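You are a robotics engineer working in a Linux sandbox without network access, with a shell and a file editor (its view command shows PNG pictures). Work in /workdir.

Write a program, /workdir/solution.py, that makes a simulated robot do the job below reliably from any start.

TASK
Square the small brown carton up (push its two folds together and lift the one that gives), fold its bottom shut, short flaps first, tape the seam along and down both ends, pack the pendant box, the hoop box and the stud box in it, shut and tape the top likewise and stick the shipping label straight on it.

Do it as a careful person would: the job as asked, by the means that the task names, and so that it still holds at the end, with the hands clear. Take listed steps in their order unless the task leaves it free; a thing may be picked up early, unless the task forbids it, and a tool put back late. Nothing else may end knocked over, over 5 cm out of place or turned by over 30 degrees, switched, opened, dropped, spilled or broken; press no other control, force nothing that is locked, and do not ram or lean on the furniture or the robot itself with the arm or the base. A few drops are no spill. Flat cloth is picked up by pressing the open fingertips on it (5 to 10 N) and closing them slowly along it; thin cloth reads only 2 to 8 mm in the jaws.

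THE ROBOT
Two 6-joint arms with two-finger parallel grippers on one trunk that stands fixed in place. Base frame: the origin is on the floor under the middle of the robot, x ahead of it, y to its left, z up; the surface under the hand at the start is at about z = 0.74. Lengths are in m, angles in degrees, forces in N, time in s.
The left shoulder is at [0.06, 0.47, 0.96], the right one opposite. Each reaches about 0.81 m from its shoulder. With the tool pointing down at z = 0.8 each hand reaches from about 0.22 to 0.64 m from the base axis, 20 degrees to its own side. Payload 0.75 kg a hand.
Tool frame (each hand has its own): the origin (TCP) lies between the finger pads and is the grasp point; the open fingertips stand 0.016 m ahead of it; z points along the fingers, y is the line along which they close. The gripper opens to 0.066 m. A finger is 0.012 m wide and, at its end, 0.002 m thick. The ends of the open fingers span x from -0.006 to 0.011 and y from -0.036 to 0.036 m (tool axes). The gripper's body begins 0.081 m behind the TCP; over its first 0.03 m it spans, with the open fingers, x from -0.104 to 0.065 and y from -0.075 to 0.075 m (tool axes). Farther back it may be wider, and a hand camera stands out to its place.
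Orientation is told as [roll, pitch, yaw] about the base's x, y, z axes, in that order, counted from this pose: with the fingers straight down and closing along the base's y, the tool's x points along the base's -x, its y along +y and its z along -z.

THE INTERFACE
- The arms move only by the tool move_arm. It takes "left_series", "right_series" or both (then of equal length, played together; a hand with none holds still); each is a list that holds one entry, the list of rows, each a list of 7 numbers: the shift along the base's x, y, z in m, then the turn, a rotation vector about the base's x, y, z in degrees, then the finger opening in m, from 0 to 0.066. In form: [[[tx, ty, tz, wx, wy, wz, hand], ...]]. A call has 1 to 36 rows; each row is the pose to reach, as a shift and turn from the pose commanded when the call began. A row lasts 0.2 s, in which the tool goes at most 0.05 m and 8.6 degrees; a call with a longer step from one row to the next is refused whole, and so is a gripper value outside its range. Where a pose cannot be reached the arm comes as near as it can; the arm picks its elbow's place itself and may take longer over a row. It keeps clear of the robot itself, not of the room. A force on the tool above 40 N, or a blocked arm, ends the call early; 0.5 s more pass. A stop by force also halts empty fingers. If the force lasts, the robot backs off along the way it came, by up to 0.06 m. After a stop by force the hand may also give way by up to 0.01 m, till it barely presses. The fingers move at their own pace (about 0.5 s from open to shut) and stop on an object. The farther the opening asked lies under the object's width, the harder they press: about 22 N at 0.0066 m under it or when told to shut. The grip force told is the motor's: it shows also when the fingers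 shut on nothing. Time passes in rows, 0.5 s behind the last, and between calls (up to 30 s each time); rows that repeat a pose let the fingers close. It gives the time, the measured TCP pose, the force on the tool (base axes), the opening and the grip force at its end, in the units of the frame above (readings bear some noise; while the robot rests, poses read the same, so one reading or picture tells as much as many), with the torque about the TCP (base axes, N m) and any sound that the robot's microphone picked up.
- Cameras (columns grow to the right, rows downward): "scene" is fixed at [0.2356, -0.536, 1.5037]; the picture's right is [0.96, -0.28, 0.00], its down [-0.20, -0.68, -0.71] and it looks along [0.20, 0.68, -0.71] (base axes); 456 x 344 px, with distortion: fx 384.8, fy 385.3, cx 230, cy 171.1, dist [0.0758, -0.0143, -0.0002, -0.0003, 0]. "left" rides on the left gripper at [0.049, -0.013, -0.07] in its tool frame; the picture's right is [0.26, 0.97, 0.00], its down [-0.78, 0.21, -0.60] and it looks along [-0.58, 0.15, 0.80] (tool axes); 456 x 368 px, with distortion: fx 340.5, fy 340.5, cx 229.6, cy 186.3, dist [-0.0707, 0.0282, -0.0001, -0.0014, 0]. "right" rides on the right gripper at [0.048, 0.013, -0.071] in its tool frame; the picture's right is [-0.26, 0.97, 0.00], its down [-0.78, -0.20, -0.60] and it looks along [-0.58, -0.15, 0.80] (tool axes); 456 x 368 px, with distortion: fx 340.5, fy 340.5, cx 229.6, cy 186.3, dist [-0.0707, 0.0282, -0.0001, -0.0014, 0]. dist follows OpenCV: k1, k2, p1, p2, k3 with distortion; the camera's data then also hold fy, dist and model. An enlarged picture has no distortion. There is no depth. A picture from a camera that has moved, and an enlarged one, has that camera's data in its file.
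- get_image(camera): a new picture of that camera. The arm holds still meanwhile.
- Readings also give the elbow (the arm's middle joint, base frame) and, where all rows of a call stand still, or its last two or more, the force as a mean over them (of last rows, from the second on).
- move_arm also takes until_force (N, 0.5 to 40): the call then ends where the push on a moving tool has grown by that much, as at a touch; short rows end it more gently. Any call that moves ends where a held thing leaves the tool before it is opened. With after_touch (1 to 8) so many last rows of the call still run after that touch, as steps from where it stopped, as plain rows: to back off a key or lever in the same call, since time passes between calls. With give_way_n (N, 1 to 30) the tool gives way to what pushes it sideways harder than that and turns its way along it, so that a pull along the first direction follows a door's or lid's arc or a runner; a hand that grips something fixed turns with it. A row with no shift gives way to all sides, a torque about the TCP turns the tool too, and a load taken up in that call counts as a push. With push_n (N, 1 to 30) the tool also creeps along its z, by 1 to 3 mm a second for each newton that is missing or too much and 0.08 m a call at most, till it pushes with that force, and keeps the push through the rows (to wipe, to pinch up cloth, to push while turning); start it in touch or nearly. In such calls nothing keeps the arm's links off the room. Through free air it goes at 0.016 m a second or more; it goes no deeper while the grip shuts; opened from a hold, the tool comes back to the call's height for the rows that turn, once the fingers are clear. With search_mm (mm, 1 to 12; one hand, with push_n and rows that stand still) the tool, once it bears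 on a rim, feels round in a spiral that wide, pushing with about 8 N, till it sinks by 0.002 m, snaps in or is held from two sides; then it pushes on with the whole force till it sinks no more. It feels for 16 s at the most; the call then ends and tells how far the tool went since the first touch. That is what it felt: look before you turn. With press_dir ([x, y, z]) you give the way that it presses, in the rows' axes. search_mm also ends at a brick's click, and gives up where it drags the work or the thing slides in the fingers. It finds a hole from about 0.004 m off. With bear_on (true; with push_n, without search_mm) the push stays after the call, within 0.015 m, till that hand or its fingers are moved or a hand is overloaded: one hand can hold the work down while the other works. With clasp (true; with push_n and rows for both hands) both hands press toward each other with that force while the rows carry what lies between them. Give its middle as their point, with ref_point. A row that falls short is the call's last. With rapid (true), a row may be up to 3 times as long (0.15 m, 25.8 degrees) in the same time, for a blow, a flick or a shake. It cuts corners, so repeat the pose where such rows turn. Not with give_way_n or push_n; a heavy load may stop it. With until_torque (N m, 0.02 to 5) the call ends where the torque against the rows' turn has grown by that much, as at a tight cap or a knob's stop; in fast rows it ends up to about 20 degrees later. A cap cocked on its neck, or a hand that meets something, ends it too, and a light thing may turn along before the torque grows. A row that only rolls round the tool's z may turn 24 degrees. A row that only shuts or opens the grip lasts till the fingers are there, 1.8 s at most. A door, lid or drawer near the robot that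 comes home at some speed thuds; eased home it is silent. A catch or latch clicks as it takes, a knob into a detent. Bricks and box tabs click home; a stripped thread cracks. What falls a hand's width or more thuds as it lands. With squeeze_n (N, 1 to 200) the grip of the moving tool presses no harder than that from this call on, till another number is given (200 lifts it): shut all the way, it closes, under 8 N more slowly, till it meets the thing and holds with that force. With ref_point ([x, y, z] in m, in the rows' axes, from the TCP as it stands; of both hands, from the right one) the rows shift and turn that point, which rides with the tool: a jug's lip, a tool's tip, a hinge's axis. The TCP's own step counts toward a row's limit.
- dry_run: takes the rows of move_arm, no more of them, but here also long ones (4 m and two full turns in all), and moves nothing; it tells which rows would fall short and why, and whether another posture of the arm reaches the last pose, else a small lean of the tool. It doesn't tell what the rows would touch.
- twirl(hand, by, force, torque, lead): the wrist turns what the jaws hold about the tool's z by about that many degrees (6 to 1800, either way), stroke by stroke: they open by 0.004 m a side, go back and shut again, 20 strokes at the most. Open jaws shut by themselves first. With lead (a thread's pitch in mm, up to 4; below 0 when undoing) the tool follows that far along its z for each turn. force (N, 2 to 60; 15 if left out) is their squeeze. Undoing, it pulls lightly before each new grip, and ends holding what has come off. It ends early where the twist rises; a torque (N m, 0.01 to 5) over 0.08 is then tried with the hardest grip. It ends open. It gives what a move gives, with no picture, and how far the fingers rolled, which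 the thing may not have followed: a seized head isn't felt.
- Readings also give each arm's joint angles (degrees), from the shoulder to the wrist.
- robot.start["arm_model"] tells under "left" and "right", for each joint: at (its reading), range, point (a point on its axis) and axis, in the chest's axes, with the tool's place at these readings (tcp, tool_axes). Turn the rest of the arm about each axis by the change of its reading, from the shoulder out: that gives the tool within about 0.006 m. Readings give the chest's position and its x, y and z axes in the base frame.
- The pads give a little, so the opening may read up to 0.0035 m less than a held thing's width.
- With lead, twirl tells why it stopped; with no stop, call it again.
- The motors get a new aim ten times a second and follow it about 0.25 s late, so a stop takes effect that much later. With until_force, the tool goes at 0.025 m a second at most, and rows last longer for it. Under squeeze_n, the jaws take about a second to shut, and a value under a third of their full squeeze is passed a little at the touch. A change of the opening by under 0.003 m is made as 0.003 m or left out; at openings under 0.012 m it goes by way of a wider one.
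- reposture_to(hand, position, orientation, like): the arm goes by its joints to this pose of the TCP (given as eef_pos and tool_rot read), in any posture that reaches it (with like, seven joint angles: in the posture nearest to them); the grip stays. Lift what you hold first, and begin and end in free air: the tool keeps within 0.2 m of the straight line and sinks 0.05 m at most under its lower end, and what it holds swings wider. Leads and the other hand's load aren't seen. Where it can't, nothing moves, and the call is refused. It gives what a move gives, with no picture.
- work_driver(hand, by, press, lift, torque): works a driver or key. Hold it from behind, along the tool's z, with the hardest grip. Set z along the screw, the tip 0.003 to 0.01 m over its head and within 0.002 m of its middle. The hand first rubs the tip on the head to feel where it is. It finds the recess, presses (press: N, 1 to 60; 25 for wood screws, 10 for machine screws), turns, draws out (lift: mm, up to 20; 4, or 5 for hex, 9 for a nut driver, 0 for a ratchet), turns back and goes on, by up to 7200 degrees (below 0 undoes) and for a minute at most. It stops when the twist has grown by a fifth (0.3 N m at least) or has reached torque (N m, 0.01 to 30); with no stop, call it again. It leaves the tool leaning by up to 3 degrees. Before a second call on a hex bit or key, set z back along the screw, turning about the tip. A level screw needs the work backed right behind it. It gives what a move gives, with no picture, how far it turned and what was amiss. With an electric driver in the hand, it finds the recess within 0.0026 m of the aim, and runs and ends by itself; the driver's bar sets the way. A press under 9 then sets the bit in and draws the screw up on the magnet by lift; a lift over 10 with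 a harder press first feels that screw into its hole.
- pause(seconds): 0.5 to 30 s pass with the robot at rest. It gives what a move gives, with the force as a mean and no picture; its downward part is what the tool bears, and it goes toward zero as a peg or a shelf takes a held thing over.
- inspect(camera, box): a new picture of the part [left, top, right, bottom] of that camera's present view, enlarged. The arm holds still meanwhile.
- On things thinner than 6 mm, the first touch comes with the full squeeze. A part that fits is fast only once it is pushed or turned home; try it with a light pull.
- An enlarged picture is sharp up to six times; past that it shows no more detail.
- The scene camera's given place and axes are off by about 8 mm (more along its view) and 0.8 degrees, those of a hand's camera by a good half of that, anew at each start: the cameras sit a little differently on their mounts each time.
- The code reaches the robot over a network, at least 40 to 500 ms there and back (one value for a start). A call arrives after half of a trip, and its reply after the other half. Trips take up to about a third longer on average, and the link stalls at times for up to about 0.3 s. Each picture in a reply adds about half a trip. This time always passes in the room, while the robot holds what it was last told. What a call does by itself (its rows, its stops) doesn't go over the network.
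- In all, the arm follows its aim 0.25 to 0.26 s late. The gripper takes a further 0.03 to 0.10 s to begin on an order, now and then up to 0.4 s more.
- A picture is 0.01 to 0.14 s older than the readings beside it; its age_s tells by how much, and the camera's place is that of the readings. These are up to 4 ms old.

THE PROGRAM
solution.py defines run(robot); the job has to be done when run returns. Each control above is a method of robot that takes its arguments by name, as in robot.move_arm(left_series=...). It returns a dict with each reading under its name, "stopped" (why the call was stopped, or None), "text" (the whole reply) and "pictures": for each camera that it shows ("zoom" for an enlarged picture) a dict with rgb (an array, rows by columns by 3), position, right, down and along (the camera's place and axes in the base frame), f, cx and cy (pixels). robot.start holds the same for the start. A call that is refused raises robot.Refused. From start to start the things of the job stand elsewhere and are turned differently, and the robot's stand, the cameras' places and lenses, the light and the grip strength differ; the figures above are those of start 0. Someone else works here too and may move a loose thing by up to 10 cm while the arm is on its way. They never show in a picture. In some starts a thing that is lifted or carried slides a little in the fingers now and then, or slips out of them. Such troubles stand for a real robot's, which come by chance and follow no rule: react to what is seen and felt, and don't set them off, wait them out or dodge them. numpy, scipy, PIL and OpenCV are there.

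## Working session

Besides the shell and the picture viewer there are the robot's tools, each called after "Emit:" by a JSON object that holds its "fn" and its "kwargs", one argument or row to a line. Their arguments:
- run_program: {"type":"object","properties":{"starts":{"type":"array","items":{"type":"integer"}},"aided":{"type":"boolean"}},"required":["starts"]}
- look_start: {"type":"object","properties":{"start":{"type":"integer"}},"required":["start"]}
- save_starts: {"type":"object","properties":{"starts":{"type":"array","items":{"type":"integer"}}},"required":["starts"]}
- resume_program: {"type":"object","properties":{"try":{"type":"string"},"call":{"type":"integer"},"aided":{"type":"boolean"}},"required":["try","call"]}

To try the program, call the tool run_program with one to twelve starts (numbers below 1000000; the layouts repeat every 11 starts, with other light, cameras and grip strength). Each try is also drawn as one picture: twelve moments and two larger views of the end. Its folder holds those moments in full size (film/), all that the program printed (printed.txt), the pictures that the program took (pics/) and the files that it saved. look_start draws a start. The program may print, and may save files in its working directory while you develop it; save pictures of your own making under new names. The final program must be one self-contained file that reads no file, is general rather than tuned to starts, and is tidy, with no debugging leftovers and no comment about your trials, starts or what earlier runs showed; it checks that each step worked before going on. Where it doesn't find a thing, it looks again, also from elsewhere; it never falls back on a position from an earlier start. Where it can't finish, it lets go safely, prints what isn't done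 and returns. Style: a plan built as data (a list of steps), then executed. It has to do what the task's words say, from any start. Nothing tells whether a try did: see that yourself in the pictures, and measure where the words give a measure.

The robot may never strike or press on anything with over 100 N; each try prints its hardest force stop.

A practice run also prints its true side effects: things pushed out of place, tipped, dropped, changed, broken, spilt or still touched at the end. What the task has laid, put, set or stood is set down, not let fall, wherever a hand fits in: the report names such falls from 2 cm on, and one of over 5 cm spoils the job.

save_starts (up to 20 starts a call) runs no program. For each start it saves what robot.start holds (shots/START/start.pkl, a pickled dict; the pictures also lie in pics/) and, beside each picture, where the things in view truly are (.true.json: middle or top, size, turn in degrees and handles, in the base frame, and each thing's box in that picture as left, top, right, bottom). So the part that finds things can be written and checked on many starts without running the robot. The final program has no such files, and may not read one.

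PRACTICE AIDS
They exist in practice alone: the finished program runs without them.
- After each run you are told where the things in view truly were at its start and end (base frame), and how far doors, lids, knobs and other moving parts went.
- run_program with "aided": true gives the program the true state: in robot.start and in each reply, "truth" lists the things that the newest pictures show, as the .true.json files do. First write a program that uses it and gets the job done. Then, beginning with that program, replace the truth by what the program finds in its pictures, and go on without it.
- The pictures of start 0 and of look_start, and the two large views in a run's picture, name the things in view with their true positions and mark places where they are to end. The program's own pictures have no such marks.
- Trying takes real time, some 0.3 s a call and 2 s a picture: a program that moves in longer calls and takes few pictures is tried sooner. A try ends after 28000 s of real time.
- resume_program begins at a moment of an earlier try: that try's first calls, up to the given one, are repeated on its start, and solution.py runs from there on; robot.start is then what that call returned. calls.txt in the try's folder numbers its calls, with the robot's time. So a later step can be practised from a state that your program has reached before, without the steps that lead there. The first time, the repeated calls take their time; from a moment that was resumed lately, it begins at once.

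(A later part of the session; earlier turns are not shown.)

```bash
cd /workdir && cat src/y_plan.py && cat src/d_things.py && ls runs | tail -20
```

```text
# ---------------------------------------------------------------- the plan

class Job(Erecting, Taping, Packing, Labelling):
    def do(self, steps):
        """Carries out the steps of one stage, and begins it again where one of them fails."""
        for _ in range(ATTEMPTS):
            try:
                for name, *arguments in steps:
                    getattr(self, name)(*arguments)
                return True
            except Exception as trouble:
                print(f'{name}: {trouble}')
                self.let_go()
        return False


ATTEMPTS = 6
FOLDING = [('place_for_folding',), ('fold_short_flaps',), ('hold_short_flaps',), ('fold_near_flap',), ('fold_far_flap',)]
TAPING = [('place_for_taping',), ('take_gun',), ('raise_gun',), ('hold_top',), ('start_tape',), ('run_tape',), ('end_tape',),
          ('lay_gun',), ('check_tape',)]
PLAN = [
    ('find the things', [('survey',)]),
    ('set the boxes aside', [('clear_boxes',)]),
    ('square the carton up', [('see_blank',), ('slide_blank',), ('lift_fold',), ('overbend',)]),
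    ('stand the carton bottom up', [('stand_up',)]),
    ('fold the bottom shut', [*FOLDING, ('true_up',)]),
    ('tape the bottom', TAPING),
    ('put the tape gun back', [('restore_gun',)]),
    ('turn the carton over', [('turn_over',)]),
    ('pack the pendant box', [('place_for_packing',), ('pack', 'pendant box', 1)]),
    ('pack the hoop box', [('place_for_packing',), ('pack', 'hoop box', -1)]),
    ('pack the stud box', [('place_for_packing',), ('pack', 'stud box', 0)]),
    ('fold the top shut', FOLDING),
    ('tape the top', TAPING),
    ('put the tape gun back', [('restore_gun',)]),
    ('take the label', [('place_for_label',), ('take_label',), ('bring_label',), ('check_feeder',)]),
    ('stick the label on', [('lay_label',), ('stick_label',)]),
]


def run(robot):
    job = Job(robot)
    for number, (_, steps) in enumerate(PLAN):
        if not job.do(steps):
            print('Not done:', '; '.join(what for what, _ in PLAN[number:]))
            return


# ---------------------------------------------------------------- the things of the job

HALF_LONG, HALF_WIDE, CARD = 0.1, 0.075, 0.004      # the carton's inside, and its card
LONG_RIM, SHORT_RIM, FLAP = 0.0457, 0.0418, 0.076   # the hinges' distance from the middle, and the flaps' length
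BOX = np.array([0.09, 0.055, 0.034])
LABEL, LABEL_LEVEL = np.array([0.09, 0.06]), TABLE + 0.075
BOX_HUES = {'pendant box': (-0.17, 0.3, -0.4), 'hoop box': (-0.1, -0.49, 0), 'stud box': (0.52, 0.13, 0.21)}
WHITE, RED = (0.6, 0.06, 0.06), (-0.3, 0.49, 0.07)
CELL = 0.005
GRID = np.stack(np.meshgrid(np.arange(0.14, 0.8, CELL), np.arange(-0.75, 0.75, CELL), [0], indexing='ij'), -1)[:, :, 0]

# The tape gun's axes start at its hub: x from the handle to the nose, z up as it lies on the table.
ROLLER, HANDLE, GUN_LEVEL = np.array([0.1075, -0.06, 0]), np.array([-0.0835, -0.027, 0]), TABLE + 0.029
GUN = [slab((-0.187, -0.0585), (-0.038, -0.016), (-0.015, 0.015)), drum(np.zeros(2), 0.054, (-0.024, 0.024)),
       drum(np.zeros(2), 0.038, (0.024, 0.026)), drum(ROLLER[:2], 0.0125, (-0.024, 0.026))]


def carton_solids(corner, folds, legs):
    """The walls, with those flaps that are not folded yet, and the upper flaps. x runs along the carton and z through it.
    Walls and folds go left, right, near, far."""
    long, wide = HALF_LONG * X, HALF_WIDE * toward(corner)
    walls, flaps = [], []
    for k, (middle, along) in enumerate(((-long, wide), (long, wide), (-wide, long), (wide, long))):
        out = np.cross(unit(along), UP)
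        out *= np.sign(out @ middle)
        half, middle, across, rim = norm(along), middle + CARD / 2 * out, (-CARD / 2, CARD / 2), (SHORT_RIM, LONG_RIM)[k // 2]
        height = -rim - FLAP * legs, rim + FLAP * (folds is None)
        walls += placed([slab((-half, half), across, height)], middle, np.c_[unit(along), out, UP])
        if folds is not None:
            flaps += placed([slab((0.002 - half, half - 0.002), across, (0, FLAP))], middle + rim * UP,
                            np.c_[unit(along), arc(folds[k], out, 1), arc(90 + folds[k], out, 1)])
    return walls + flaps


def likeness(views, points, hue, masked=False):
    """How much the pictures show a hue at each of the points, from 0 to 1."""
    total, seen, leeway = 0, 0, (0.45 if hue[0] > 0 else 0.9, 0.2, 0.2)
    for view in views:
        pixels = view.project(points)
        valid = view.shows(pixels) & ~(masked & view.at(view.arms, pixels))
        total, seen = total + valid * np.exp(-norm((view.at(view.hues, pixels) - hue) / leeway) ** 2), seen + valid
    return total / (seen + 0.3)


def peaks(image, count):
    """The places on the table at which a map stands out from what lies round them."""
    image = cv2.blur(image, (11, 11)) - 1.5 * cv2.blur(image, (35, 35))
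    for _ in range(count):
        place = GRID[np.unravel_index(image.argmax(), image.shape)]
        image[norm(GRID - place) < 0.05] = -1
        yield place


class Thing:
    """Something to be found in pictures. Its values begin with x, y and yaw."""
    level, hue, patch = TABLE, None, None   # the height, hue and half size of a plain part round its origin
    radius, stray, masked, enough, sure = 0.09, 0.024, True, 0.4, 0.6
    spread, turns = [0.01, 0.01, 5], np.arange(0, 180, 6.0)

    def __init__(self, name):
        self.name, self.values = name, np.zeros(len(self.spread))

    @property
    def centre(self):
        return at_height(self.values, self.level)

    @property
    def axes(self):
        return spin(self.values[2])

    def facing(self, views, point):
        """The views that show a point best."""
        views = [view for view in views if view.shows(view.project(point), 15)]
        return sorted(views, key=lambda view: norm(view.project(point) - np.divide(view.size, 2)))[:6]

    def score(self, views, values):
        score = agreement(views, self.shape(values), self.masked)
        if self.hue is not None:
            spots = np.array(list(itertools.product(*np.outer(self.patch, np.linspace(-1, 1, 7)), [0])))
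            points = at_height(values, self.level) + spots @ spin(values[2]).T
            score *= min(1, 3.5 * likeness(views, points, self.hue, self.masked).mean())
        return score

    def best(self, views, values, reach, turns, step, count=2):
        views = self.facing(views, at_height(values, self.level))
        fits = [fit(views, self.shape, guess, self.spread, self.masked)
                for guess in sweep(views, self.shape, values, reach, turns, step, self.masked, count if views else 0)]
        return max([(self.score(views, found), found) for found in fits], key=lambda pair: pair[0], default=(0, values))

    def anywhere(self, views, within=2.0):
        alike = likeness(views, GRID + self.level * UP, self.hue) * (norm(GRID - at_height(self.values, 0)) < within)
        return [self.best(views, place, 0.024, self.turns, 0.004) for place in peaks(alike, 4)]

    def around(self, views):
        return self.anywhere(views, 0.17)

    def update(self, views, near=True, far=True):
        """Seeks it where it was and, if it is not plain there, round that place; or else anywhere. Tells whether it was found."""
        if near:
            results = [self.best(views, self.values, self.stray, np.arange(-9, 10, 3.0), self.stray / 8)]
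            if views and far and results[0][0] < self.sure:
                results += [(score - 0.08, values) for score, values in self.around(views)]
        else:
            results = self.anywhere(views)
        self.quality, values = max(results, key=lambda pair: pair[0], default=(0, None))
        if self.quality >= self.enough:
            self.values = values
        return self.quality >= self.enough


class Box(Thing):
    size, level, patch, enough, sure = BOX, LID, (0.038, 0.021), 0.48, 0.66

    def __init__(self, name):
        super().__init__(name)
        self.hue = BOX_HUES[name]

    def shape(self, values):
        return placed([slab(*np.outer(self.size, [-0.5, 0.5]))], at_height(values, TABLE + self.size[2] / 2), spin(values[2]))


class TippedBox(Box):
    """A box that has got onto its long side."""
    size, level, patch = BOX[[0, 2, 1]], TABLE + BOX[1], (0.038, 0.011)

    def underside(self, views):
        """The way in which its bottom faces: that is plain, and the lid is printed."""
        def mottled(out):
            spots = np.array(list(itertools.product(np.linspace(-0.032, 0.032, 25), [0], np.linspace(-0.043, -0.012, 13))))
            points = self.centre + BOX[2] / 2 * out + spots @ self.axes.T
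            faces = [view for view in views if unit(view.eye - self.centre) @ out > 0.3 and view.shows(view.project(points)).all()]
            return np.median([view.at(view.tones, view.project(points))[:, 0].std() for view in faces] or 0.05)

        return min(self.axes[:, 1], -self.axes[:, 1], key=mottled)


class Label(Thing):
    """The label on its feeder; its yaw points from the free end inward."""
    level, hue, patch, radius, masked, turns = LABEL_LEVEL, WHITE, (0.04, 0.026), 0.11, False, np.arange(-60, 61, 5.0)

    @property
    def tip(self):
        return self.centre - LABEL[0] / 2 * self.axes[:, 0]

    def shape(self, values):
        solids = [slab(*np.outer(LABEL, [-0.5, 0.5]), (-0.0005, 0)),
                  slab((-0.013, 0.095), (-0.0585, 0.0585), (TABLE - LABEL_LEVEL, -0.001))]
        return placed(solids, at_height(values, LABEL_LEVEL), spin(values[2]))

    def update(self, views, near=True, far=True):
        views = [view.unprinted() for view in views]
        found = super().update(views, near, far)
        if found:
            self.values = fit(self.facing(views, self.centre), lambda values: self.shape(values)[:1],
                              self.values, self.spread, self.masked)
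        return found


class LaidLabel(Label):
    """As much of the label as lies flat on the carton, from its far end on."""
    level, masked, enough = TABLE + 2 * LONG_RIM + CARD, True, 0.5

    def __init__(self, values, length):
        self.name, self.values, self.length = 'label', values, length

    def shape(self, values):
        solid = slab(LABEL[0] / 2 - np.array([self.length, 0]), LABEL[1] * np.array([-0.5, 0.5]), (-0.0005, 0))
        return placed([solid], at_height(values, self.level), spin(values[2]))


class Gun(Thing):
    level, hue, patch, radius, turns = GUN_LEVEL + 0.026, RED, (0.024, 0.024), 0.17, np.arange(-180, 180, 5.0)

    def shape(self, values):
        return placed(GUN, at_height(values, GUN_LEVEL), spin(values[2]))


class Blank(Thing):
    """The carton on its side: x, y and yaw of the wall on the table, and the angle at which the next one rises."""
    radius, enough, sure, spread = 0.23, 0.42, 0.68, [0.01, 0.01, 5, 3]

    @property
    def hinge(self):
        """The middle of the right edge of the wall on the table."""
        return self.centre + HALF_LONG * self.axes[:, 0] + CARD / 2 * UP

    def shape(self, values):
        axes = np.c_[toward(values[2]), UP, toward(values[2] - 90)]
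        middle = at_height(values, TABLE + CARD) + axes @ (HALF_WIDE * toward(values[3]))
        return placed(carton_solids(values[3], None, True), middle, axes)

    def around(self, views):
        if self.values[3] < 10:
            return [self.best(views, self.values, 0.12, np.arange(-60, 61, 3.0), 0.006, 3)]
        return [self.best(views, np.r_[self.values[:3], rise], 0.12, np.arange(-12, 13, 4.0), 0.006, 1)
                for rise in range(4, 95, 8)]

    def anywhere(self, views):
        if self.values[3] > 10:
            return [self.best(views, np.r_[self.values[:3], rise], 0.2, np.arange(-36, 37, 6.0), 0.008, 1)
                    for rise in range(4, 95, 8)]

        def outline(values):
            return placed([slab((-0.177, 0.177), (-0.12, 0.12), (0, 2 * CARD))], at_height(values, TABLE), spin(values[2]))

        patch, results = np.array([0.42, 0.15, TABLE]), []
        for x, y, yaw in sweep(self.facing(views, patch), outline, patch * [1, 1, 0], 0.24, np.arange(0, 180, 3.0), 0.008):
            for way in (yaw, yaw - 180):
                guess = np.r_[[x, y] - HALF_WIDE * toward(way)[:2], way, 2]
                results.append(self.best(views, guess, 0.009, np.arange(-3, 4, 1.5), 0.003, 1))
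        return results


class Carton(Thing):
    """The carton on end: x, y and yaw, the angle of its corners, and how far the four upper flaps are folded."""
    radius, stray, enough, sure, spread = 0.17, 0.048, 0.28, 0.45, [0.01, 0.01, 5, 4, 6, 6, 6, 6]
    legs = True     # the lower flaps are still open, and it stands on them
    bent = False    # the folding of the upper flaps has begun
    taped = 0       # the length of the upper seam that is taped, from its right end on

    @property
    def middle(self):
        return at_height(self.values, TABLE + LONG_RIM + (FLAP if self.legs else CARD / 2))

    @property
    def level(self):
        return self.middle[2] + SHORT_RIM

    @property
    def folds(self):
        return self.values[4:]

    def shape(self, values):
        folds, tape = values[4:], []
        if self.taped:
            folds = np.where(folds > 75, 90, folds)
            tape = [slab(HALF_LONG + CARD - np.array([self.taped, 0]), (-0.024, 0.024), LONG_RIM + np.array([0.002, 0.0025]))]
        return placed(carton_solids(values[3], folds, self.legs) + tape, at_height(values, self.middle[2]), spin(values[2]))

    def around(self, views):
        return [self.best(views, self.values, 0.12, np.arange(-36, 37, 4.0), 0.006, 3)]

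    def anywhere(self, views):
        return [self.best(views, self.values, 0.2, np.arange(-90, 90, 5.0), 0.008, 4)]

    def recognise(self, views, states):
        """Finds which of several states the flaps are in, and how far the long ones are folded."""
        fits = [self.best(views, np.r_[self.values[:4], folds], self.stray, np.arange(-9, 10, 3.0), self.stray / 8)
                for folds in states]
        self.values = max(fits, key=lambda pair: pair[0])[1]
        if 15 < self.folds[2] < 75:
            self.taped = 0
            for k in (2, 3):
                self.read_fold(views, k, 0, 70)

    def read_fold(self, views, k, low, high, trust=0):
        """Finds how far a flap is folded, between two bounds. With trust, only plain edges overrule what is expected."""
        def shown(angle):
            self.values[4 + k] = angle
            solids = self.shape(self.values)
            edges = sum((trace(view, solids, 0.0025, True, [4 + k])[4] - 0.3).sum() for view in views)
            return edges + trust * (abs(angle - expected) < 8)

        self.values, expected = self.values.copy(), self.folds[k]
        self.values[4 + k] = max(np.arange(low, high + 1, 2.5), key=shown)


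def table_edge(wood):
    """How far ahead of the robot the table begins, given a map of where wood shows."""
    profile = np.percentile(wood[:45, 40:200], 70, axis=1)
    return GRID[np.flatnonzero(profile < 0.5 * np.median(profile[-8:])).max(initial=0), 0, 0]


def bare_up_to(wood, near, right, left):
    """How far ahead a strip of the table is bare."""
    x, y = GRID[:, 0, 0], GRID[0, :, 1]
    taken = (cv2.medianBlur(wood.astype(np.float32), 5)[:, (y > right) & (y < left)] < 0.25).sum(1) > 3
    return x[taken & (x > near)].min(initial=x[-1])
164_start1079
165_start1080
165_start1081
165_start1082
165_start1083
165_start1084
165_start1085
166_start1080
166_start1082
167_start1080
168_start1080
169_start1080
170_start1086
170_start1087
170_start1088
170_start1089
170_start1090
170_start1091
171_start1088
172_start1088
```

```bash
cd /workdir && cat runs/170_start1088/printed.txt; ls runs/170_start1088 runs/170_start1088/pics | head -150
```

```text
take_gun: stopped in row 3 (left hand): the force on the tool passed its limit at 50 N (the readings are from after the stop); the commanded pose is now the measured one
take_gun: stopped in row 4 (left hand): the force on the tool passed its limit at 48 N (the readings are from after the stop); the commanded pose is now the measured one
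take_gun: stopped in row 4 (left hand): the force on the tool passed its limit at 46 N (the readings are from after the stop); the commanded pose is now the measured one
take_gun: stopped in row 4 (left hand): the force on the tool passed its limit at 41 N (the readings are from after the stop); the commanded pose is now the measured one
raise_gun: stopped (left hand): the held thing left the tool; the commanded pose is now the measured one
take_gun: the tape gun is not to be seen
take_gun: the tape gun is not to be seen
take_gun: the tape gun is not to be seen
Not done: tape the top; put the tape gun back; take the label; stick the label on
runs/170_start1088:
calls.txt
film
film.png
pics
printed.txt
solution.py

runs/170_start1088/pics:
000_left.json
000_left.png
000_right.json
000_right.png
000_scene.json
000_scene.png
001_scene.json
001_scene.png
008_zoom.json
008_zoom.png
009_zoom.json
009_zoom.png
010_zoom.json
010_zoom.png
011_zoom.json
011_zoom.png
015_left.json
015_left.png
018_left.json
018_left.png
020_left.json
020_left.png
027_left.json
027_left.png
036_left.json
036_left.png
039_left.json
039_left.png
042_left.json
042_left.png
045_left.json
045_left.png
050_left.json
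050_left.png
053_left.json
053_left.png
059_right.json
059_right.png
063_right.json
063_right.png
065_right.json
065_right.png
071_right.json
071_right.png
080_right.json
080_right.png
084_right.json
084_right.png
086_right.json
086_right.png
089_right.json
089_right.png
094_right.json
094_right.png
097_right.json
097_right.png
106_zoom.json
106_zoom.png
107_right.json
107_right.png
121_right.json
121_right.png
128_zoom.json
128_zoom.png
129_right.json
129_right.png
142_right.json
142_right.png
146_zoom.json
146_zoom.png
147_right.json
147_right.png
161_right.json
161_right.png
165_zoom.json
165_zoom.png
168_zoom.json
168_zoom.png
177_zoom.json
177_zoom.png
178_left.json
178_left.png
180_zoom.json
180_zoom.png
181_left.json
181_left.png
190_zoom.json
190_zoom.png
191_left.json
191_left.png
228_zoom.json
228_zoom.png
229_right.json
229_right.png
252_zoom.json
252_zoom.png
262_zoom.json
262_zoom.png
275_zoom.json
275_zoom.png
282_zoom.json
282_zoom.png
290_zoom.json
290_zoom.png
291_left.json
291_left.png
292_right.json
292_right.png
308_zoom.json
308_zoom.png
309_left.json
309_left.png
310_right.json
310_right.png
322_zoom.json
322_zoom.png
323_right.json
323_right.png
332_zoom.json
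332_zoom.png
333_right.json
333_right.png
339_zoom.json
339_zoom.png
340_right.json
340_right.png
359_zoom.json
359_zoom.png
367_zoom.json
367_zoom.png
379_zoom.json
379_zoom.png
385_zoom.json
385_zoom.png
390_zoom.json
390_zoom.png
405_zoom.json
405_zoom.png
418_zoom.json
418_zoom.png
431_left.json
```

```bash
cd /workdir && python3 dev/judge.py '170_*'; cat src/b_sight.py
```

```text
# ---------------------------------------------------------------- cameras

# Standard errors: the scene camera's place and turn, then for each arm its joints and its camera's place and turn.
ERRORS = np.r_[[0.006] * 3, [0.6] * 3, np.tile([.5, .5, .5, 2.5, 2.5, 2.5, .003, .003, .003, .4, .4, .4], 2)]
LID = TABLE + 0.034                             # the boxes' printed lids give the level
WOOD = (0, 0.25, 0.38)                          # lightness, redness and yellowness of the table and the card
LENS = np.array([0.0485, -0.013, -0.0705])      # the left camera in its tool's axes; the right one mirrors it
LENS_AXES = frame([-0.58, 0.15, 0.8], np.array([0.26, 0.97, 0]))


class View:
    """A picture freed of distortion, and the place from which it was taken."""

    def __init__(self, picture, hand=None):
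        self.hand, self.q = hand, hand and hand.q_read
        self.focal = np.array([picture['f'], picture.get('fy', picture['f'])])
        self.middle = np.array([picture['cx'], picture['cy']])
        self.told = np.array(picture['position']), frame(picture['along'], np.array(picture['right']))
        self.rgb = np.ascontiguousarray(picture['rgb'])
        self.size = self.rgb.shape[1::-1]
        if 'dist' in picture:
            matrix = np.r_[np.c_[np.diag(self.focal), self.middle], [UP]]
            maps = cv2.initUndistortRectifyMap(matrix, np.array(picture['dist']), None, matrix, self.size, cv2.CV_32F)
            self.rgb = cv2.remap(self.rgb, *maps, cv2.INTER_CUBIC, borderMode=cv2.BORDER_REPLICATE)

    def place(self, errors):
        """Sets the true place and axes, given the errors of the cameras and joints."""
        eye, axes = self.told
        if self.hand is None:
            self.eye, self.axes = eye + errors[:3], turn(errors[3:6]) @ axes
        else:
            own = errors[6:18] if self.hand.sign > 0 else errors[18:]
            (p, told), (true_p, true) = self.hand.fk(self.q), self.hand.fk(self.q + own[:6])
            self.eye = true_p + true @ (told.T @ (eye - p) + own[6:9])
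            self.axes = true @ turn(own[9:]) @ told.T @ axes
        return self

    def project(self, points):
        local = (points - self.eye) @ self.axes
        return local[..., :2] / np.maximum(local[..., 2:], 0.01) * self.focal + self.middle

    def shows(self, pixels, border=3):
        return np.all((pixels > border) & (pixels < np.subtract(self.size, border + 1)), -1)

    def local_rays(self, pixels):
        flat = (np.asarray(pixels, float) - self.middle) / self.focal
        return unit(np.concatenate([flat, np.ones_like(flat[..., :1])], -1))

    def pixel_size(self, points):
        return norm(points - self.eye) / self.focal[0]

    def tones(self):
        """Lightness, redness and yellowness, as logarithms so that the light's strength drops out."""
        r, g, b = np.log(cv2.GaussianBlur(self.rgb.astype(np.float32), (0, 0), 0.9) + 10).transpose(2, 0, 1)
        return np.dstack([(r + g + b) / 3, r - g, g - b])

    def slopes(self):
        """The change of the tones along columns and rows, in units of a plain edge."""
        slopes = np.stack([cv2.Sobel(self.tones * np.float32([1, 2, 1.3]), cv2.CV_32F, 1 - k, k) / 8 for k in (0, 1)], 2)
        return slopes / max(0.018, 2.5 * np.median(np.sqrt((slopes ** 2).sum((2, 3)))))

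    def hues(self):
        """The tones set so that the wood has its known hue, which frees them of the camera's colour cast."""
        tones = self.tones[::3, ::3].reshape(-1, 3)
        wooden = (abs(tones[:, 1] - WOOD[1]) < 0.2) & (abs(tones[:, 2] - WOOD[2]) < 0.26) & (tones[:, 0] > 3.9)
        hues = self.tones - np.float32(np.median(tones[wooden], 0) - WOOD if wooden.sum() > 200 else (4.7, 0, 0))
        hues[..., 1:] /= np.maximum(norm(hues[..., 1:]) / 0.5, 1)[..., None]
        return hues

    def arms(self):
        """Where the picture is grey and not bright over some width, as the robot is."""
        dull = (norm(self.hues[..., 1:]) < 0.24) & (self.hues[..., 0] < 0.1)
        return cv2.dilate(cv2.morphologyEx(dull.astype(np.uint8), cv2.MORPH_OPEN, np.ones((7, 7))), np.ones((7, 7))) > 0

    def unprinted(self):
        """The same view with fine dark print wiped off."""
        view = copy.copy(self)
        view.rgb = cv2.morphologyEx(self.rgb, cv2.MORPH_CLOSE, cv2.getStructuringElement(cv2.MORPH_ELLIPSE, (9, 9)))
        for name in ('tones', 'slopes', 'hues'):
            view.__dict__.pop(name, None)
        return view

    def cover(self, middles, radii):
        """Counts balls as part of the arms."""
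        for middle, radius in zip(middles, radii):
            if (middle - self.eye) @ self.axes[:, 2] > radius:
                centre, size = self.project(middle).astype(int).tolist(), int(radius / self.pixel_size(middle))
                self.arms = cv2.circle(self.arms.astype(np.uint8), centre, size, 1, -1) > 0

    def at(self, image, pixels):
        column, row = np.clip(np.rint(pixels), 0, np.subtract(self.size, 1)).astype(int).T
        return image[row.T, column.T]


def features(view):
    """Rays to distinct spots of a picture, and their descriptions."""
    grey = cv2.cvtColor(view.rgb, cv2.COLOR_RGB2GRAY)
    bright = cv2.erode(cv2.blur(grey, (9, 9)), np.ones((7, 7))) > 0.45 * np.percentile(grey, 70)
    spots, looks = cv2.SIFT_create(900, contrastThreshold=0.015, enable_precise_upscale=True).detectAndCompute(
        grey, bright.astype(np.uint8))
    if looks is None:
        return np.zeros((0, 3)), np.zeros((0, 128))
    return view.local_rays([spot.pt for spot in spots]), np.sqrt(looks / looks.sum(1, keepdims=True))


def matches(a, b, seen_a, seen_b):
    """The pairs of spots that two views share."""
    if min(len(seen_a[0]), len(seen_b[0])) < 10:
        return np.zeros((0, 2), int)
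    likeness = seen_a[1] @ seen_b[1].T
    second, first = np.sqrt(2.001 - 2 * np.partition(likeness, -2, 1)[:, -2:].T)
    j = likeness.argmax(1)
    i = np.flatnonzero((first < 0.82 * second) & (likeness.argmax(0)[j] == np.arange(len(j))))
    rays_a, rays_b = seen_a[0][i], seen_b[0][j[i]]
    across = np.cross(rays_a @ a.axes.T, rays_b @ b.axes.T)
    near = abs(across @ (b.eye - a.eye)) < 0.06 * norm(across)
    if near.sum() >= 10:
        flat = [rays[near, :2] / rays[near, 2:] for rays in (rays_a, rays_b)]
        agree = cv2.findEssentialMat(*flat, np.eye(3), cv2.RANSAC, 0.99, 0.002, 300)[1]
        if agree is not None and agree.sum() >= 9:
            return np.c_[i, j[i]][near][agree.ravel() > 0]
    return np.zeros((0, 2), int)


def sightings(views):
    """For all spots seen three times or more: the view, the spot's number and the ray."""
    seen = [features(view) for view in views]
    first = np.cumsum([0] + [len(rays) for rays, _ in seen])
    links = np.vstack([matches(views[i], views[j], seen[i], seen[j]) + first[[i, j]]
                       for i, j in itertools.combinations(range(len(views)), 2) if views[i].hand or views[j].hand])
    spot = connected_components(coo_matrix((np.ones(len(links)), links.T), shape=(first[-1],) * 2), False)[1]
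    view = np.repeat(np.arange(len(views)), np.diff(first))
    _, pair, count = np.unique(spot * 1000 + view, return_inverse=True, return_counts=True)
    keep = count[pair] == 1
    keep &= np.bincount(spot, keep)[spot] >= 3
    return view[keep], np.unique(spot[keep], return_inverse=True)[1], np.vstack([rays for rays, _ in seen])[keep]


def adjust(views, errors):
    """Finds the errors with which the rays of all views meet. Also gives the spots and the well matched sightings."""
    view, spot, ray = sightings(views)
    gather = coo_matrix((np.ones(len(spot)), (spot, np.arange(len(spot))))).tocsr()

    def misses(guess, weight):
        for v in views:
            v.place(guess)
        eye, axes = np.array([v.eye for v in views])[view], np.array([v.axes for v in views])[view]
        along = np.einsum('nij,nj->ni', axes, ray)
        across = (np.eye(3) - along[:, :, None] * along[:, None]) * weight[:, None, None]
        points = np.linalg.solve((gather @ across.reshape(-1, 9)).reshape(-1, 3, 3) + 1e-9 * np.eye(3),
                                 (gather @ np.einsum('nij,nj->ni', across, eye))[..., None])[..., 0]
        local = np.einsum('nji,nj->ni', axes, points[spot] - eye)
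        return 340 * (local[:, :2] / np.maximum(local[:, 2:], 0.03) - ray[:, :2] / ray[:, 2:]), points

    def residuals(guess):
        miss, points = misses(guess, weight)
        return np.r_[(miss * np.sqrt(weight)[:, None]).ravel() / scale, (points[lids, 2] - LID) / 0.002]

    weight, lids = np.ones(len(spot)), []
    for round_ in range(18):
        miss, points = misses(errors, weight)
        scale = max(0.7, 1.2 * np.median(norm(miss)))
        weight = (1 + (norm(miss) / scale) ** 2) ** (-1 if round_ < 5 else -2) + 1e-6
        near = (abs(points[:, 2] - LID) < 0.01) & (gather @ (norm(miss) < 1.5) >= 4)
        if round_ >= 10 and near.sum() > 20:
            lids = near & (abs(points[:, 2] - np.median(points[near, 2])) < 0.002)
        now = residuals(errors)
        slope = np.array([(residuals(errors + step / 1000) - now) * 1000 for step in np.diag(ERRORS)])
        errors = errors - ERRORS * np.linalg.solve(slope @ slope.T + np.eye(len(errors)), slope @ now + errors / ERRORS)
    miss, points = misses(errors, weight)
    good = norm(miss) < 1.5
    return errors, points[np.bincount(spot, good) >= 3], np.bincount(view[good], minlength=len(views))


class Eyes:
    """Takes pictures and knows the errors of the cameras and joints."""

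    def __init__(self, bot):
        self.bot, self.errors = bot, np.zeros(len(ERRORS))
        self.whole = self.look()

    def look(self, hand=None):
        camera = hand.side if hand else 'scene'
        return View(self.bot.call('get_image', camera=camera)['pictures'][camera], hand).place(self.errors)

    def zoom(self, point, radius):
        """An enlarged scene picture of what lies round a point, or None if that is out of its sight."""
        middle = self.whole.project(point)
        half = radius * self.whole.focal[0] / norm(point - self.whole.eye) * np.array([1.15, 0.87])
        if not self.whole.shows(middle, -0.3 * half[1]):
            return None
        middle = np.clip(middle, half, self.whole.size - half)
        box = [int(edge) for edge in (*np.maximum(middle - half, 0), *(middle + half))]
        return View(self.bot.call('inspect', camera='scene', box=box)['pictures']['zoom']).place(self.errors)

    def calibrate(self, views):
        self.errors, points, counts = adjust(views, self.errors)
        self.whole.place(self.errors)
        for hand, offset in zip(self.bot.hands, (self.errors[6:12], self.errors[18:24])):
            hand.q, hand.offset = hand.q + offset - hand.offset, offset
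            hand.p, hand.R = hand.fk(hand.q)
        return points, counts
```

View /workdir/pics/m.png

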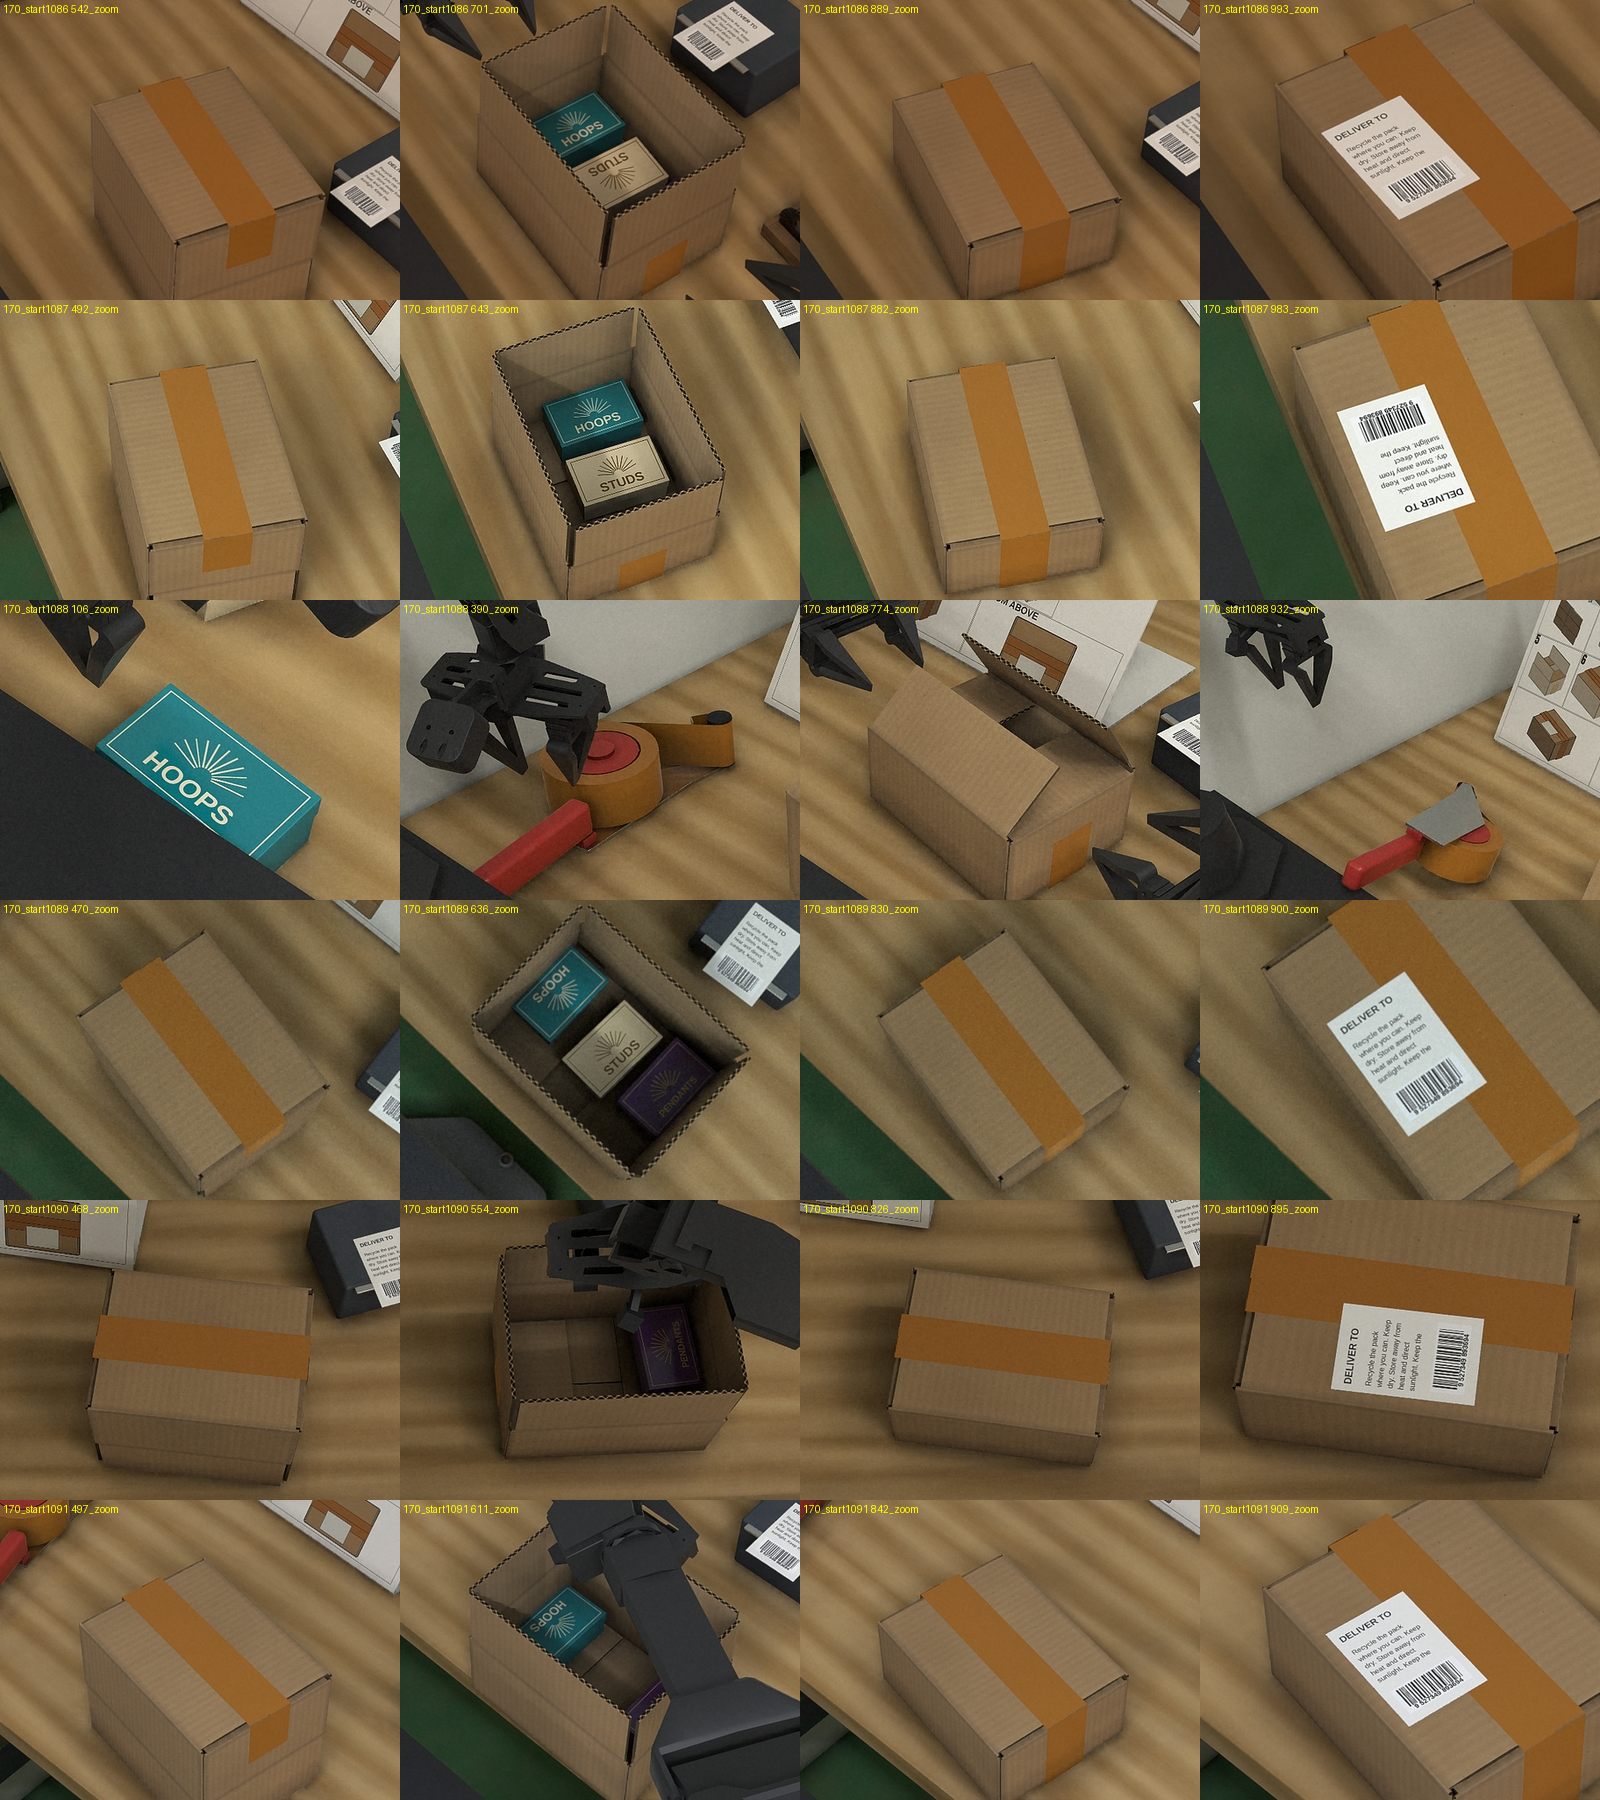

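```bash
cd /workdir && sed -n '425,450p' runs/170_start1088/calls.txt | cut -c1-170; cat runs/171_start1088/log.txt | tail -30 | cut -c1-220; cat runs/172_start1088/log.txt | tail -30 | cut -c1-220
```

```text
425 660.1 s move_arm
426 660.9 s move_arm
427 661.8 s move_arm
428 662.9 s move_arm
429 664.9 s move_arm
430 665.0 s inspect
431 665.2 s get_image
432 671.2 s move_arm
433 672.2 s move_arm
434 673.4 s move_arm
435 674.4 s move_arm
436 675.8 s move_arm
437 677.6 s move_arm
438 679.4 s move_arm
439 682.5 s move_arm
440 685.5 s move_arm
441 688.1 s reposture_to
442 690.0 s reposture_to
443 691.8 s reposture_to
444 693.6 s reposture_to
445 695.3 s reposture_to
446 700.3 s move_arm
447 701.3 s move_arm
448 702.7 s move_arm
449 704.2 s reposture_to
450 705.6 s reposture_tocat: runs/171_start1088/log.txt: No such file or directory
cat: runs/172_start1088/log.txt: No such file or directory
```

```bash
cd /workdir && cat src/c_fit.py | sed -n '1,200p'; grep -n "def feel" -A22 src/*.py | head -60
```

```text
# ---------------------------------------------------------------- fitting shapes to pictures
# A solid is a convex prism: its lower and its upper ring of corners. A shape gives solids for a vector of values.

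def prism(outline, low, high):
    return np.array([np.c_[outline, np.full(len(outline), z)] for z in (low, high)])


def slab(x, y, z):
    return prism([(x[0], y[0]), (x[1], y[0]), (x[1], y[1]), (x[0], y[1])], *z)


def drum(centre, radius, z):
    return prism([centre + radius * toward(a)[:2] for a in range(0, 360, 15)], *z)


def placed(solids, origin, axes):
    return [origin + solid @ axes.T for solid in solids]


def corners_of(solids):
    return np.vstack([solid.reshape(-1, 3) for solid in solids])


def faces(solid):
    """The outward normals of the sides and the two ends, and their offsets."""
    low, high = solid
    cap = np.cross(low[1] - low[0], low[2] - low[1])
    normals = unit(np.vstack([np.cross(np.roll(low, -1, 0) - low, high - low), cap, cap]))
    points = np.vstack([low, low[0], high[0]])
    normals *= np.sign(((points - solid.mean((0, 1))) * normals).sum(1))[:, None]
    return normals, (points * normals).sum(1)


def hidden(solids, eye, points):
    covered = np.zeros(len(points), bool)
    for solid in solids:
        normals, offsets = faces(solid)
        rate = (points - eye) @ normals.T + 1e-12
        meet = (offsets - 0.0002 - normals @ eye) / rate
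        covered |= np.where(rate < 0, meet, 0).max(1) < np.where(rate > 0, meet, 1).min(1).clip(max=1)
    return covered


class Edges:
    """Points along the edges of solids that can be seen from a place."""

    def __init__(self, solids, eye, spacing, only=None):
        pairs, first = [], 0
        for number, solid in enumerate(solids):
            ring = np.arange(solid.shape[1])
            normals, offsets = faces(solid)
            facing = (normals @ eye > offsets)[:-2]
            upright = ring if len(ring) == 4 else ring[facing != np.roll(facing, 1)]
            rims = np.c_[ring, np.roll(ring, -1)]
            if only is None or number in only:
                pairs += list(first + np.vstack([rims, rims + len(ring), np.c_[upright, upright + len(ring)]]))
            first += 2 * len(ring)
        corners = corners_of(solids)
        counts = [int(norm(corners[a] - corners[b]) / spacing + 0.75) for a, b in pairs]
        self.ends = np.repeat(pairs, counts, 0).T
        self.share = np.concatenate([(np.arange(n) + 0.5) / max(n, 1) for n in counts])[:, None]
        self.keep(~hidden(solids, eye, self.points(corners)))

    def keep(self, chosen):
        self.ends, self.share = self.ends[:, chosen], self.share[chosen]

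    def points(self, corners):
        return corners[self.ends[0]] * (1 - self.share) + corners[self.ends[1]] * self.share

    def across(self, view, corners):
        """The directions across the edges in a picture."""
        pixels = view.project(corners)
        return unit((pixels[self.ends[1]] - pixels[self.ends[0]] + 1e-9) @ [[0, 1], [-1, 0]])


def contrast(slopes, across):
    """How much of an edge there is across a direction."""
    x, y = across[..., :1], across[..., 1:]
    return norm(slopes[..., 0, :] * x + slopes[..., 1, :] * y) - norm(slopes[..., 1, :] * x - slopes[..., 0, :] * y)


def trace(view, solids, reach, masked, only=None, spacing=0.007):
    """Seeks the picture's edges beside those of the solids. Gives the edge points, their pixels, the directions
    across, how far off (in m) the picture's edges lie, and how plain they are."""
    corners, edges = corners_of(solids), Edges(solids, view.eye, spacing, only)
    pixels = view.project(edges.points(corners))
    edges.keep(view.shows(pixels) & ~(masked & view.at(view.arms, pixels)))
    points, across = edges.points(corners), edges.across(view, corners)
    pixels, size = view.project(points), view.pixel_size(points)
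    if not len(points):
        return edges, pixels, across, size, size
    steps = np.linspace(-1, 1, 21)
    offsets = np.maximum(reach / size, 1.5)[:, None] * steps
    probes = (pixels[:, None] + offsets[..., None] * across[:, None]).astype(np.float32)
    slopes = np.stack([cv2.remap(view.slopes[:, :, k], probes, None, cv2.INTER_LINEAR) for k in (0, 1)], 2)
    strength = contrast(slopes, across[:, None]) * ~(masked & view.at(view.arms, probes))
    peak = (strength >= np.roll(strength, 1, 1)) & (strength > np.roll(strength, -1, 1)) & (abs(steps) < 1)
    plain = np.tanh(strength.clip(0)) * peak
    best = np.arange(len(points)), (plain * (1 - 0.6 * steps ** 2)).argmax(1)
    return edges, pixels, across, offsets[best] * size, plain[best]


def fit(views, shape, values, spread, masked=True, reaches=(0.008, 0.006, 0.004, 0.003, 0.002, 0.002)):
    """Draws the shape's edges onto those of the pictures. The values keep within about their spread of the first."""
    first = values = np.array(values, float)
    free = np.diag(spread)[np.flatnonzero(spread)]
    for reach in reaches:
        solids, moved = shape(values), np.array([corners_of(shape(values + step / 100)) for step in free])
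        matrix, pull = np.eye(len(free)), free @ (first - values) / (free ** 2).sum(1)
        for view in views:
            edges, pixels, across, off, plain = trace(view, solids, reach, masked)
            size = view.pixel_size(edges.points(corners_of(solids)))
            slope = np.array([((view.project(edges.points(c)) - pixels) * across).sum(1) * size * 100 for c in moved])
            weight = plain ** 2 / (1 + (2.5 * off / reach) ** 2) / 0.003 ** 2
            matrix, pull = matrix + slope * weight @ slope.T, pull + slope * weight @ off
        values = values + np.linalg.solve(matrix, pull) @ free
    return values


def agreement(views, solids, masked=True, only=None, reach=0.0015):
    """The share of the solids' visible edges that the pictures show."""
    plain = np.concatenate([trace(view, solids, reach, masked, only)[4] for view in views])
    return plain.sum() / (len(plain) + 5)


def sweep(views, shape, values, reach, turns, step, masked=True, count=3):
    """Tries a shape, whose first values are x, y and yaw, all over a patch of the table. Gives the best places."""
    line = np.arange(-reach, reach + 1e-6, step)
    shifts = np.array([(x, y, 0) for x in line for y in line], np.float32)
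    scores = np.zeros((len(turns), len(shifts)))
    for view in views:
        width = 2 * int(0.6 * step / view.pixel_size(at_height(values, TABLE)) + 0.5) + 1
        maps = np.array([cv2.dilate(np.tanh(contrast(view.slopes, toward(a)[:2]).clip(0) / 1.5) * ~(masked & view.arms),
                                    np.ones((width, width))) for a in range(0, 180, 15)])
        maps = maps - 0.8 * np.array([cv2.blur(m, (5 * width, 5 * width)) for m in maps])
        maps[:, [0, -1]] = maps[:, :, [0, -1]] = 0
        for k, angle in enumerate(turns):
            solids = shape(np.r_[values[:2], values[2] + angle, values[3:]])
            corners, edges = corners_of(solids), Edges(solids, view.eye, 2.5 * step)
            kind = np.rint(heading(edges.across(view, corners).T) / 15).astype(int) % 12
            pixels = view.project(edges.points(corners) + shifts[:, None])
            column, row = np.clip(np.rint(pixels), 0, np.subtract(view.size, 1)).astype(int).transpose(2, 0, 1)
            scores[k] += maps[kind, row, column].sum(1) / np.sqrt(len(kind))
    found = []
    for _ in range(count):
        k, j = np.unravel_index(scores.argmax(), scores.shape)
        found.append(np.r_[values[:2] + shifts[j, :2], values[2] + turns[k], values[3:]])
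        scores[np.ix_(abs(wrap(np.subtract(turns, turns[k]))) < 7, norm(shifts - shifts[j]) < 2.5 * step)] = -np.inf
    return found
src/g_erect.py:65:    def feel(self, hand, direction, height):
src/g_erect.py-66-        """Steps along at one height till the hand is held back."""
src/g_erect.py-67-        for _ in range(14):
src/g_erect.py-68-            self.bot.shift(hand, 0.005 * direction + 0.7 * (height - hand.pos[2]) * UP)
src/g_erect.py-69-            if -hand.lag @ direction > 0.005:
src/g_erect.py-70-                return
src/g_erect.py-71-        raise Failed('the folds of the carton are not where they were seen')
src/g_erect.py-72-
src/g_erect.py-73-    def span(self):
src/g_erect.py-74-        """How far the fingertips of the two hands are apart."""
src/g_erect.py-75-        return norm(np.subtract(*[hand.pos + TIP * hand.rot[:, 2] for hand in self.hands]))
src/g_erect.py-76-
src/g_erect.py-77-    def lift_fold(self):
src/g_erect.py-78-        """Pushes the folds together and lifts the right one, which gives; the two folds then come nearer to each other.
src/g_erect.py-79-        Too high, the fingertips slip over the fold; too low, they lift the carton flat. Another attempt makes up for either."""
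src/g_erect.py-80-        bot, left, right, blank = self.bot, self.left, self.right, self.blank
src/g_erect.py-81-        yaw, u = blank.values[2], blank.axes[:, 0]
src/g_erect.py-82-        if self.squared:
src/g_erect.py-83-            return
src/g_erect.py-84-        self.touch_table(left, blank.centre - 0.12 * u, tilt(yaw, 19, 180))
src/g_erect.py-85-        if blank.values[3] > 14:
src/g_erect.py-86-            return
src/g_erect.py-87-        self.touch_table(right, blank.centre + 0.27 * u, tilt(yaw + 180, 15))
```

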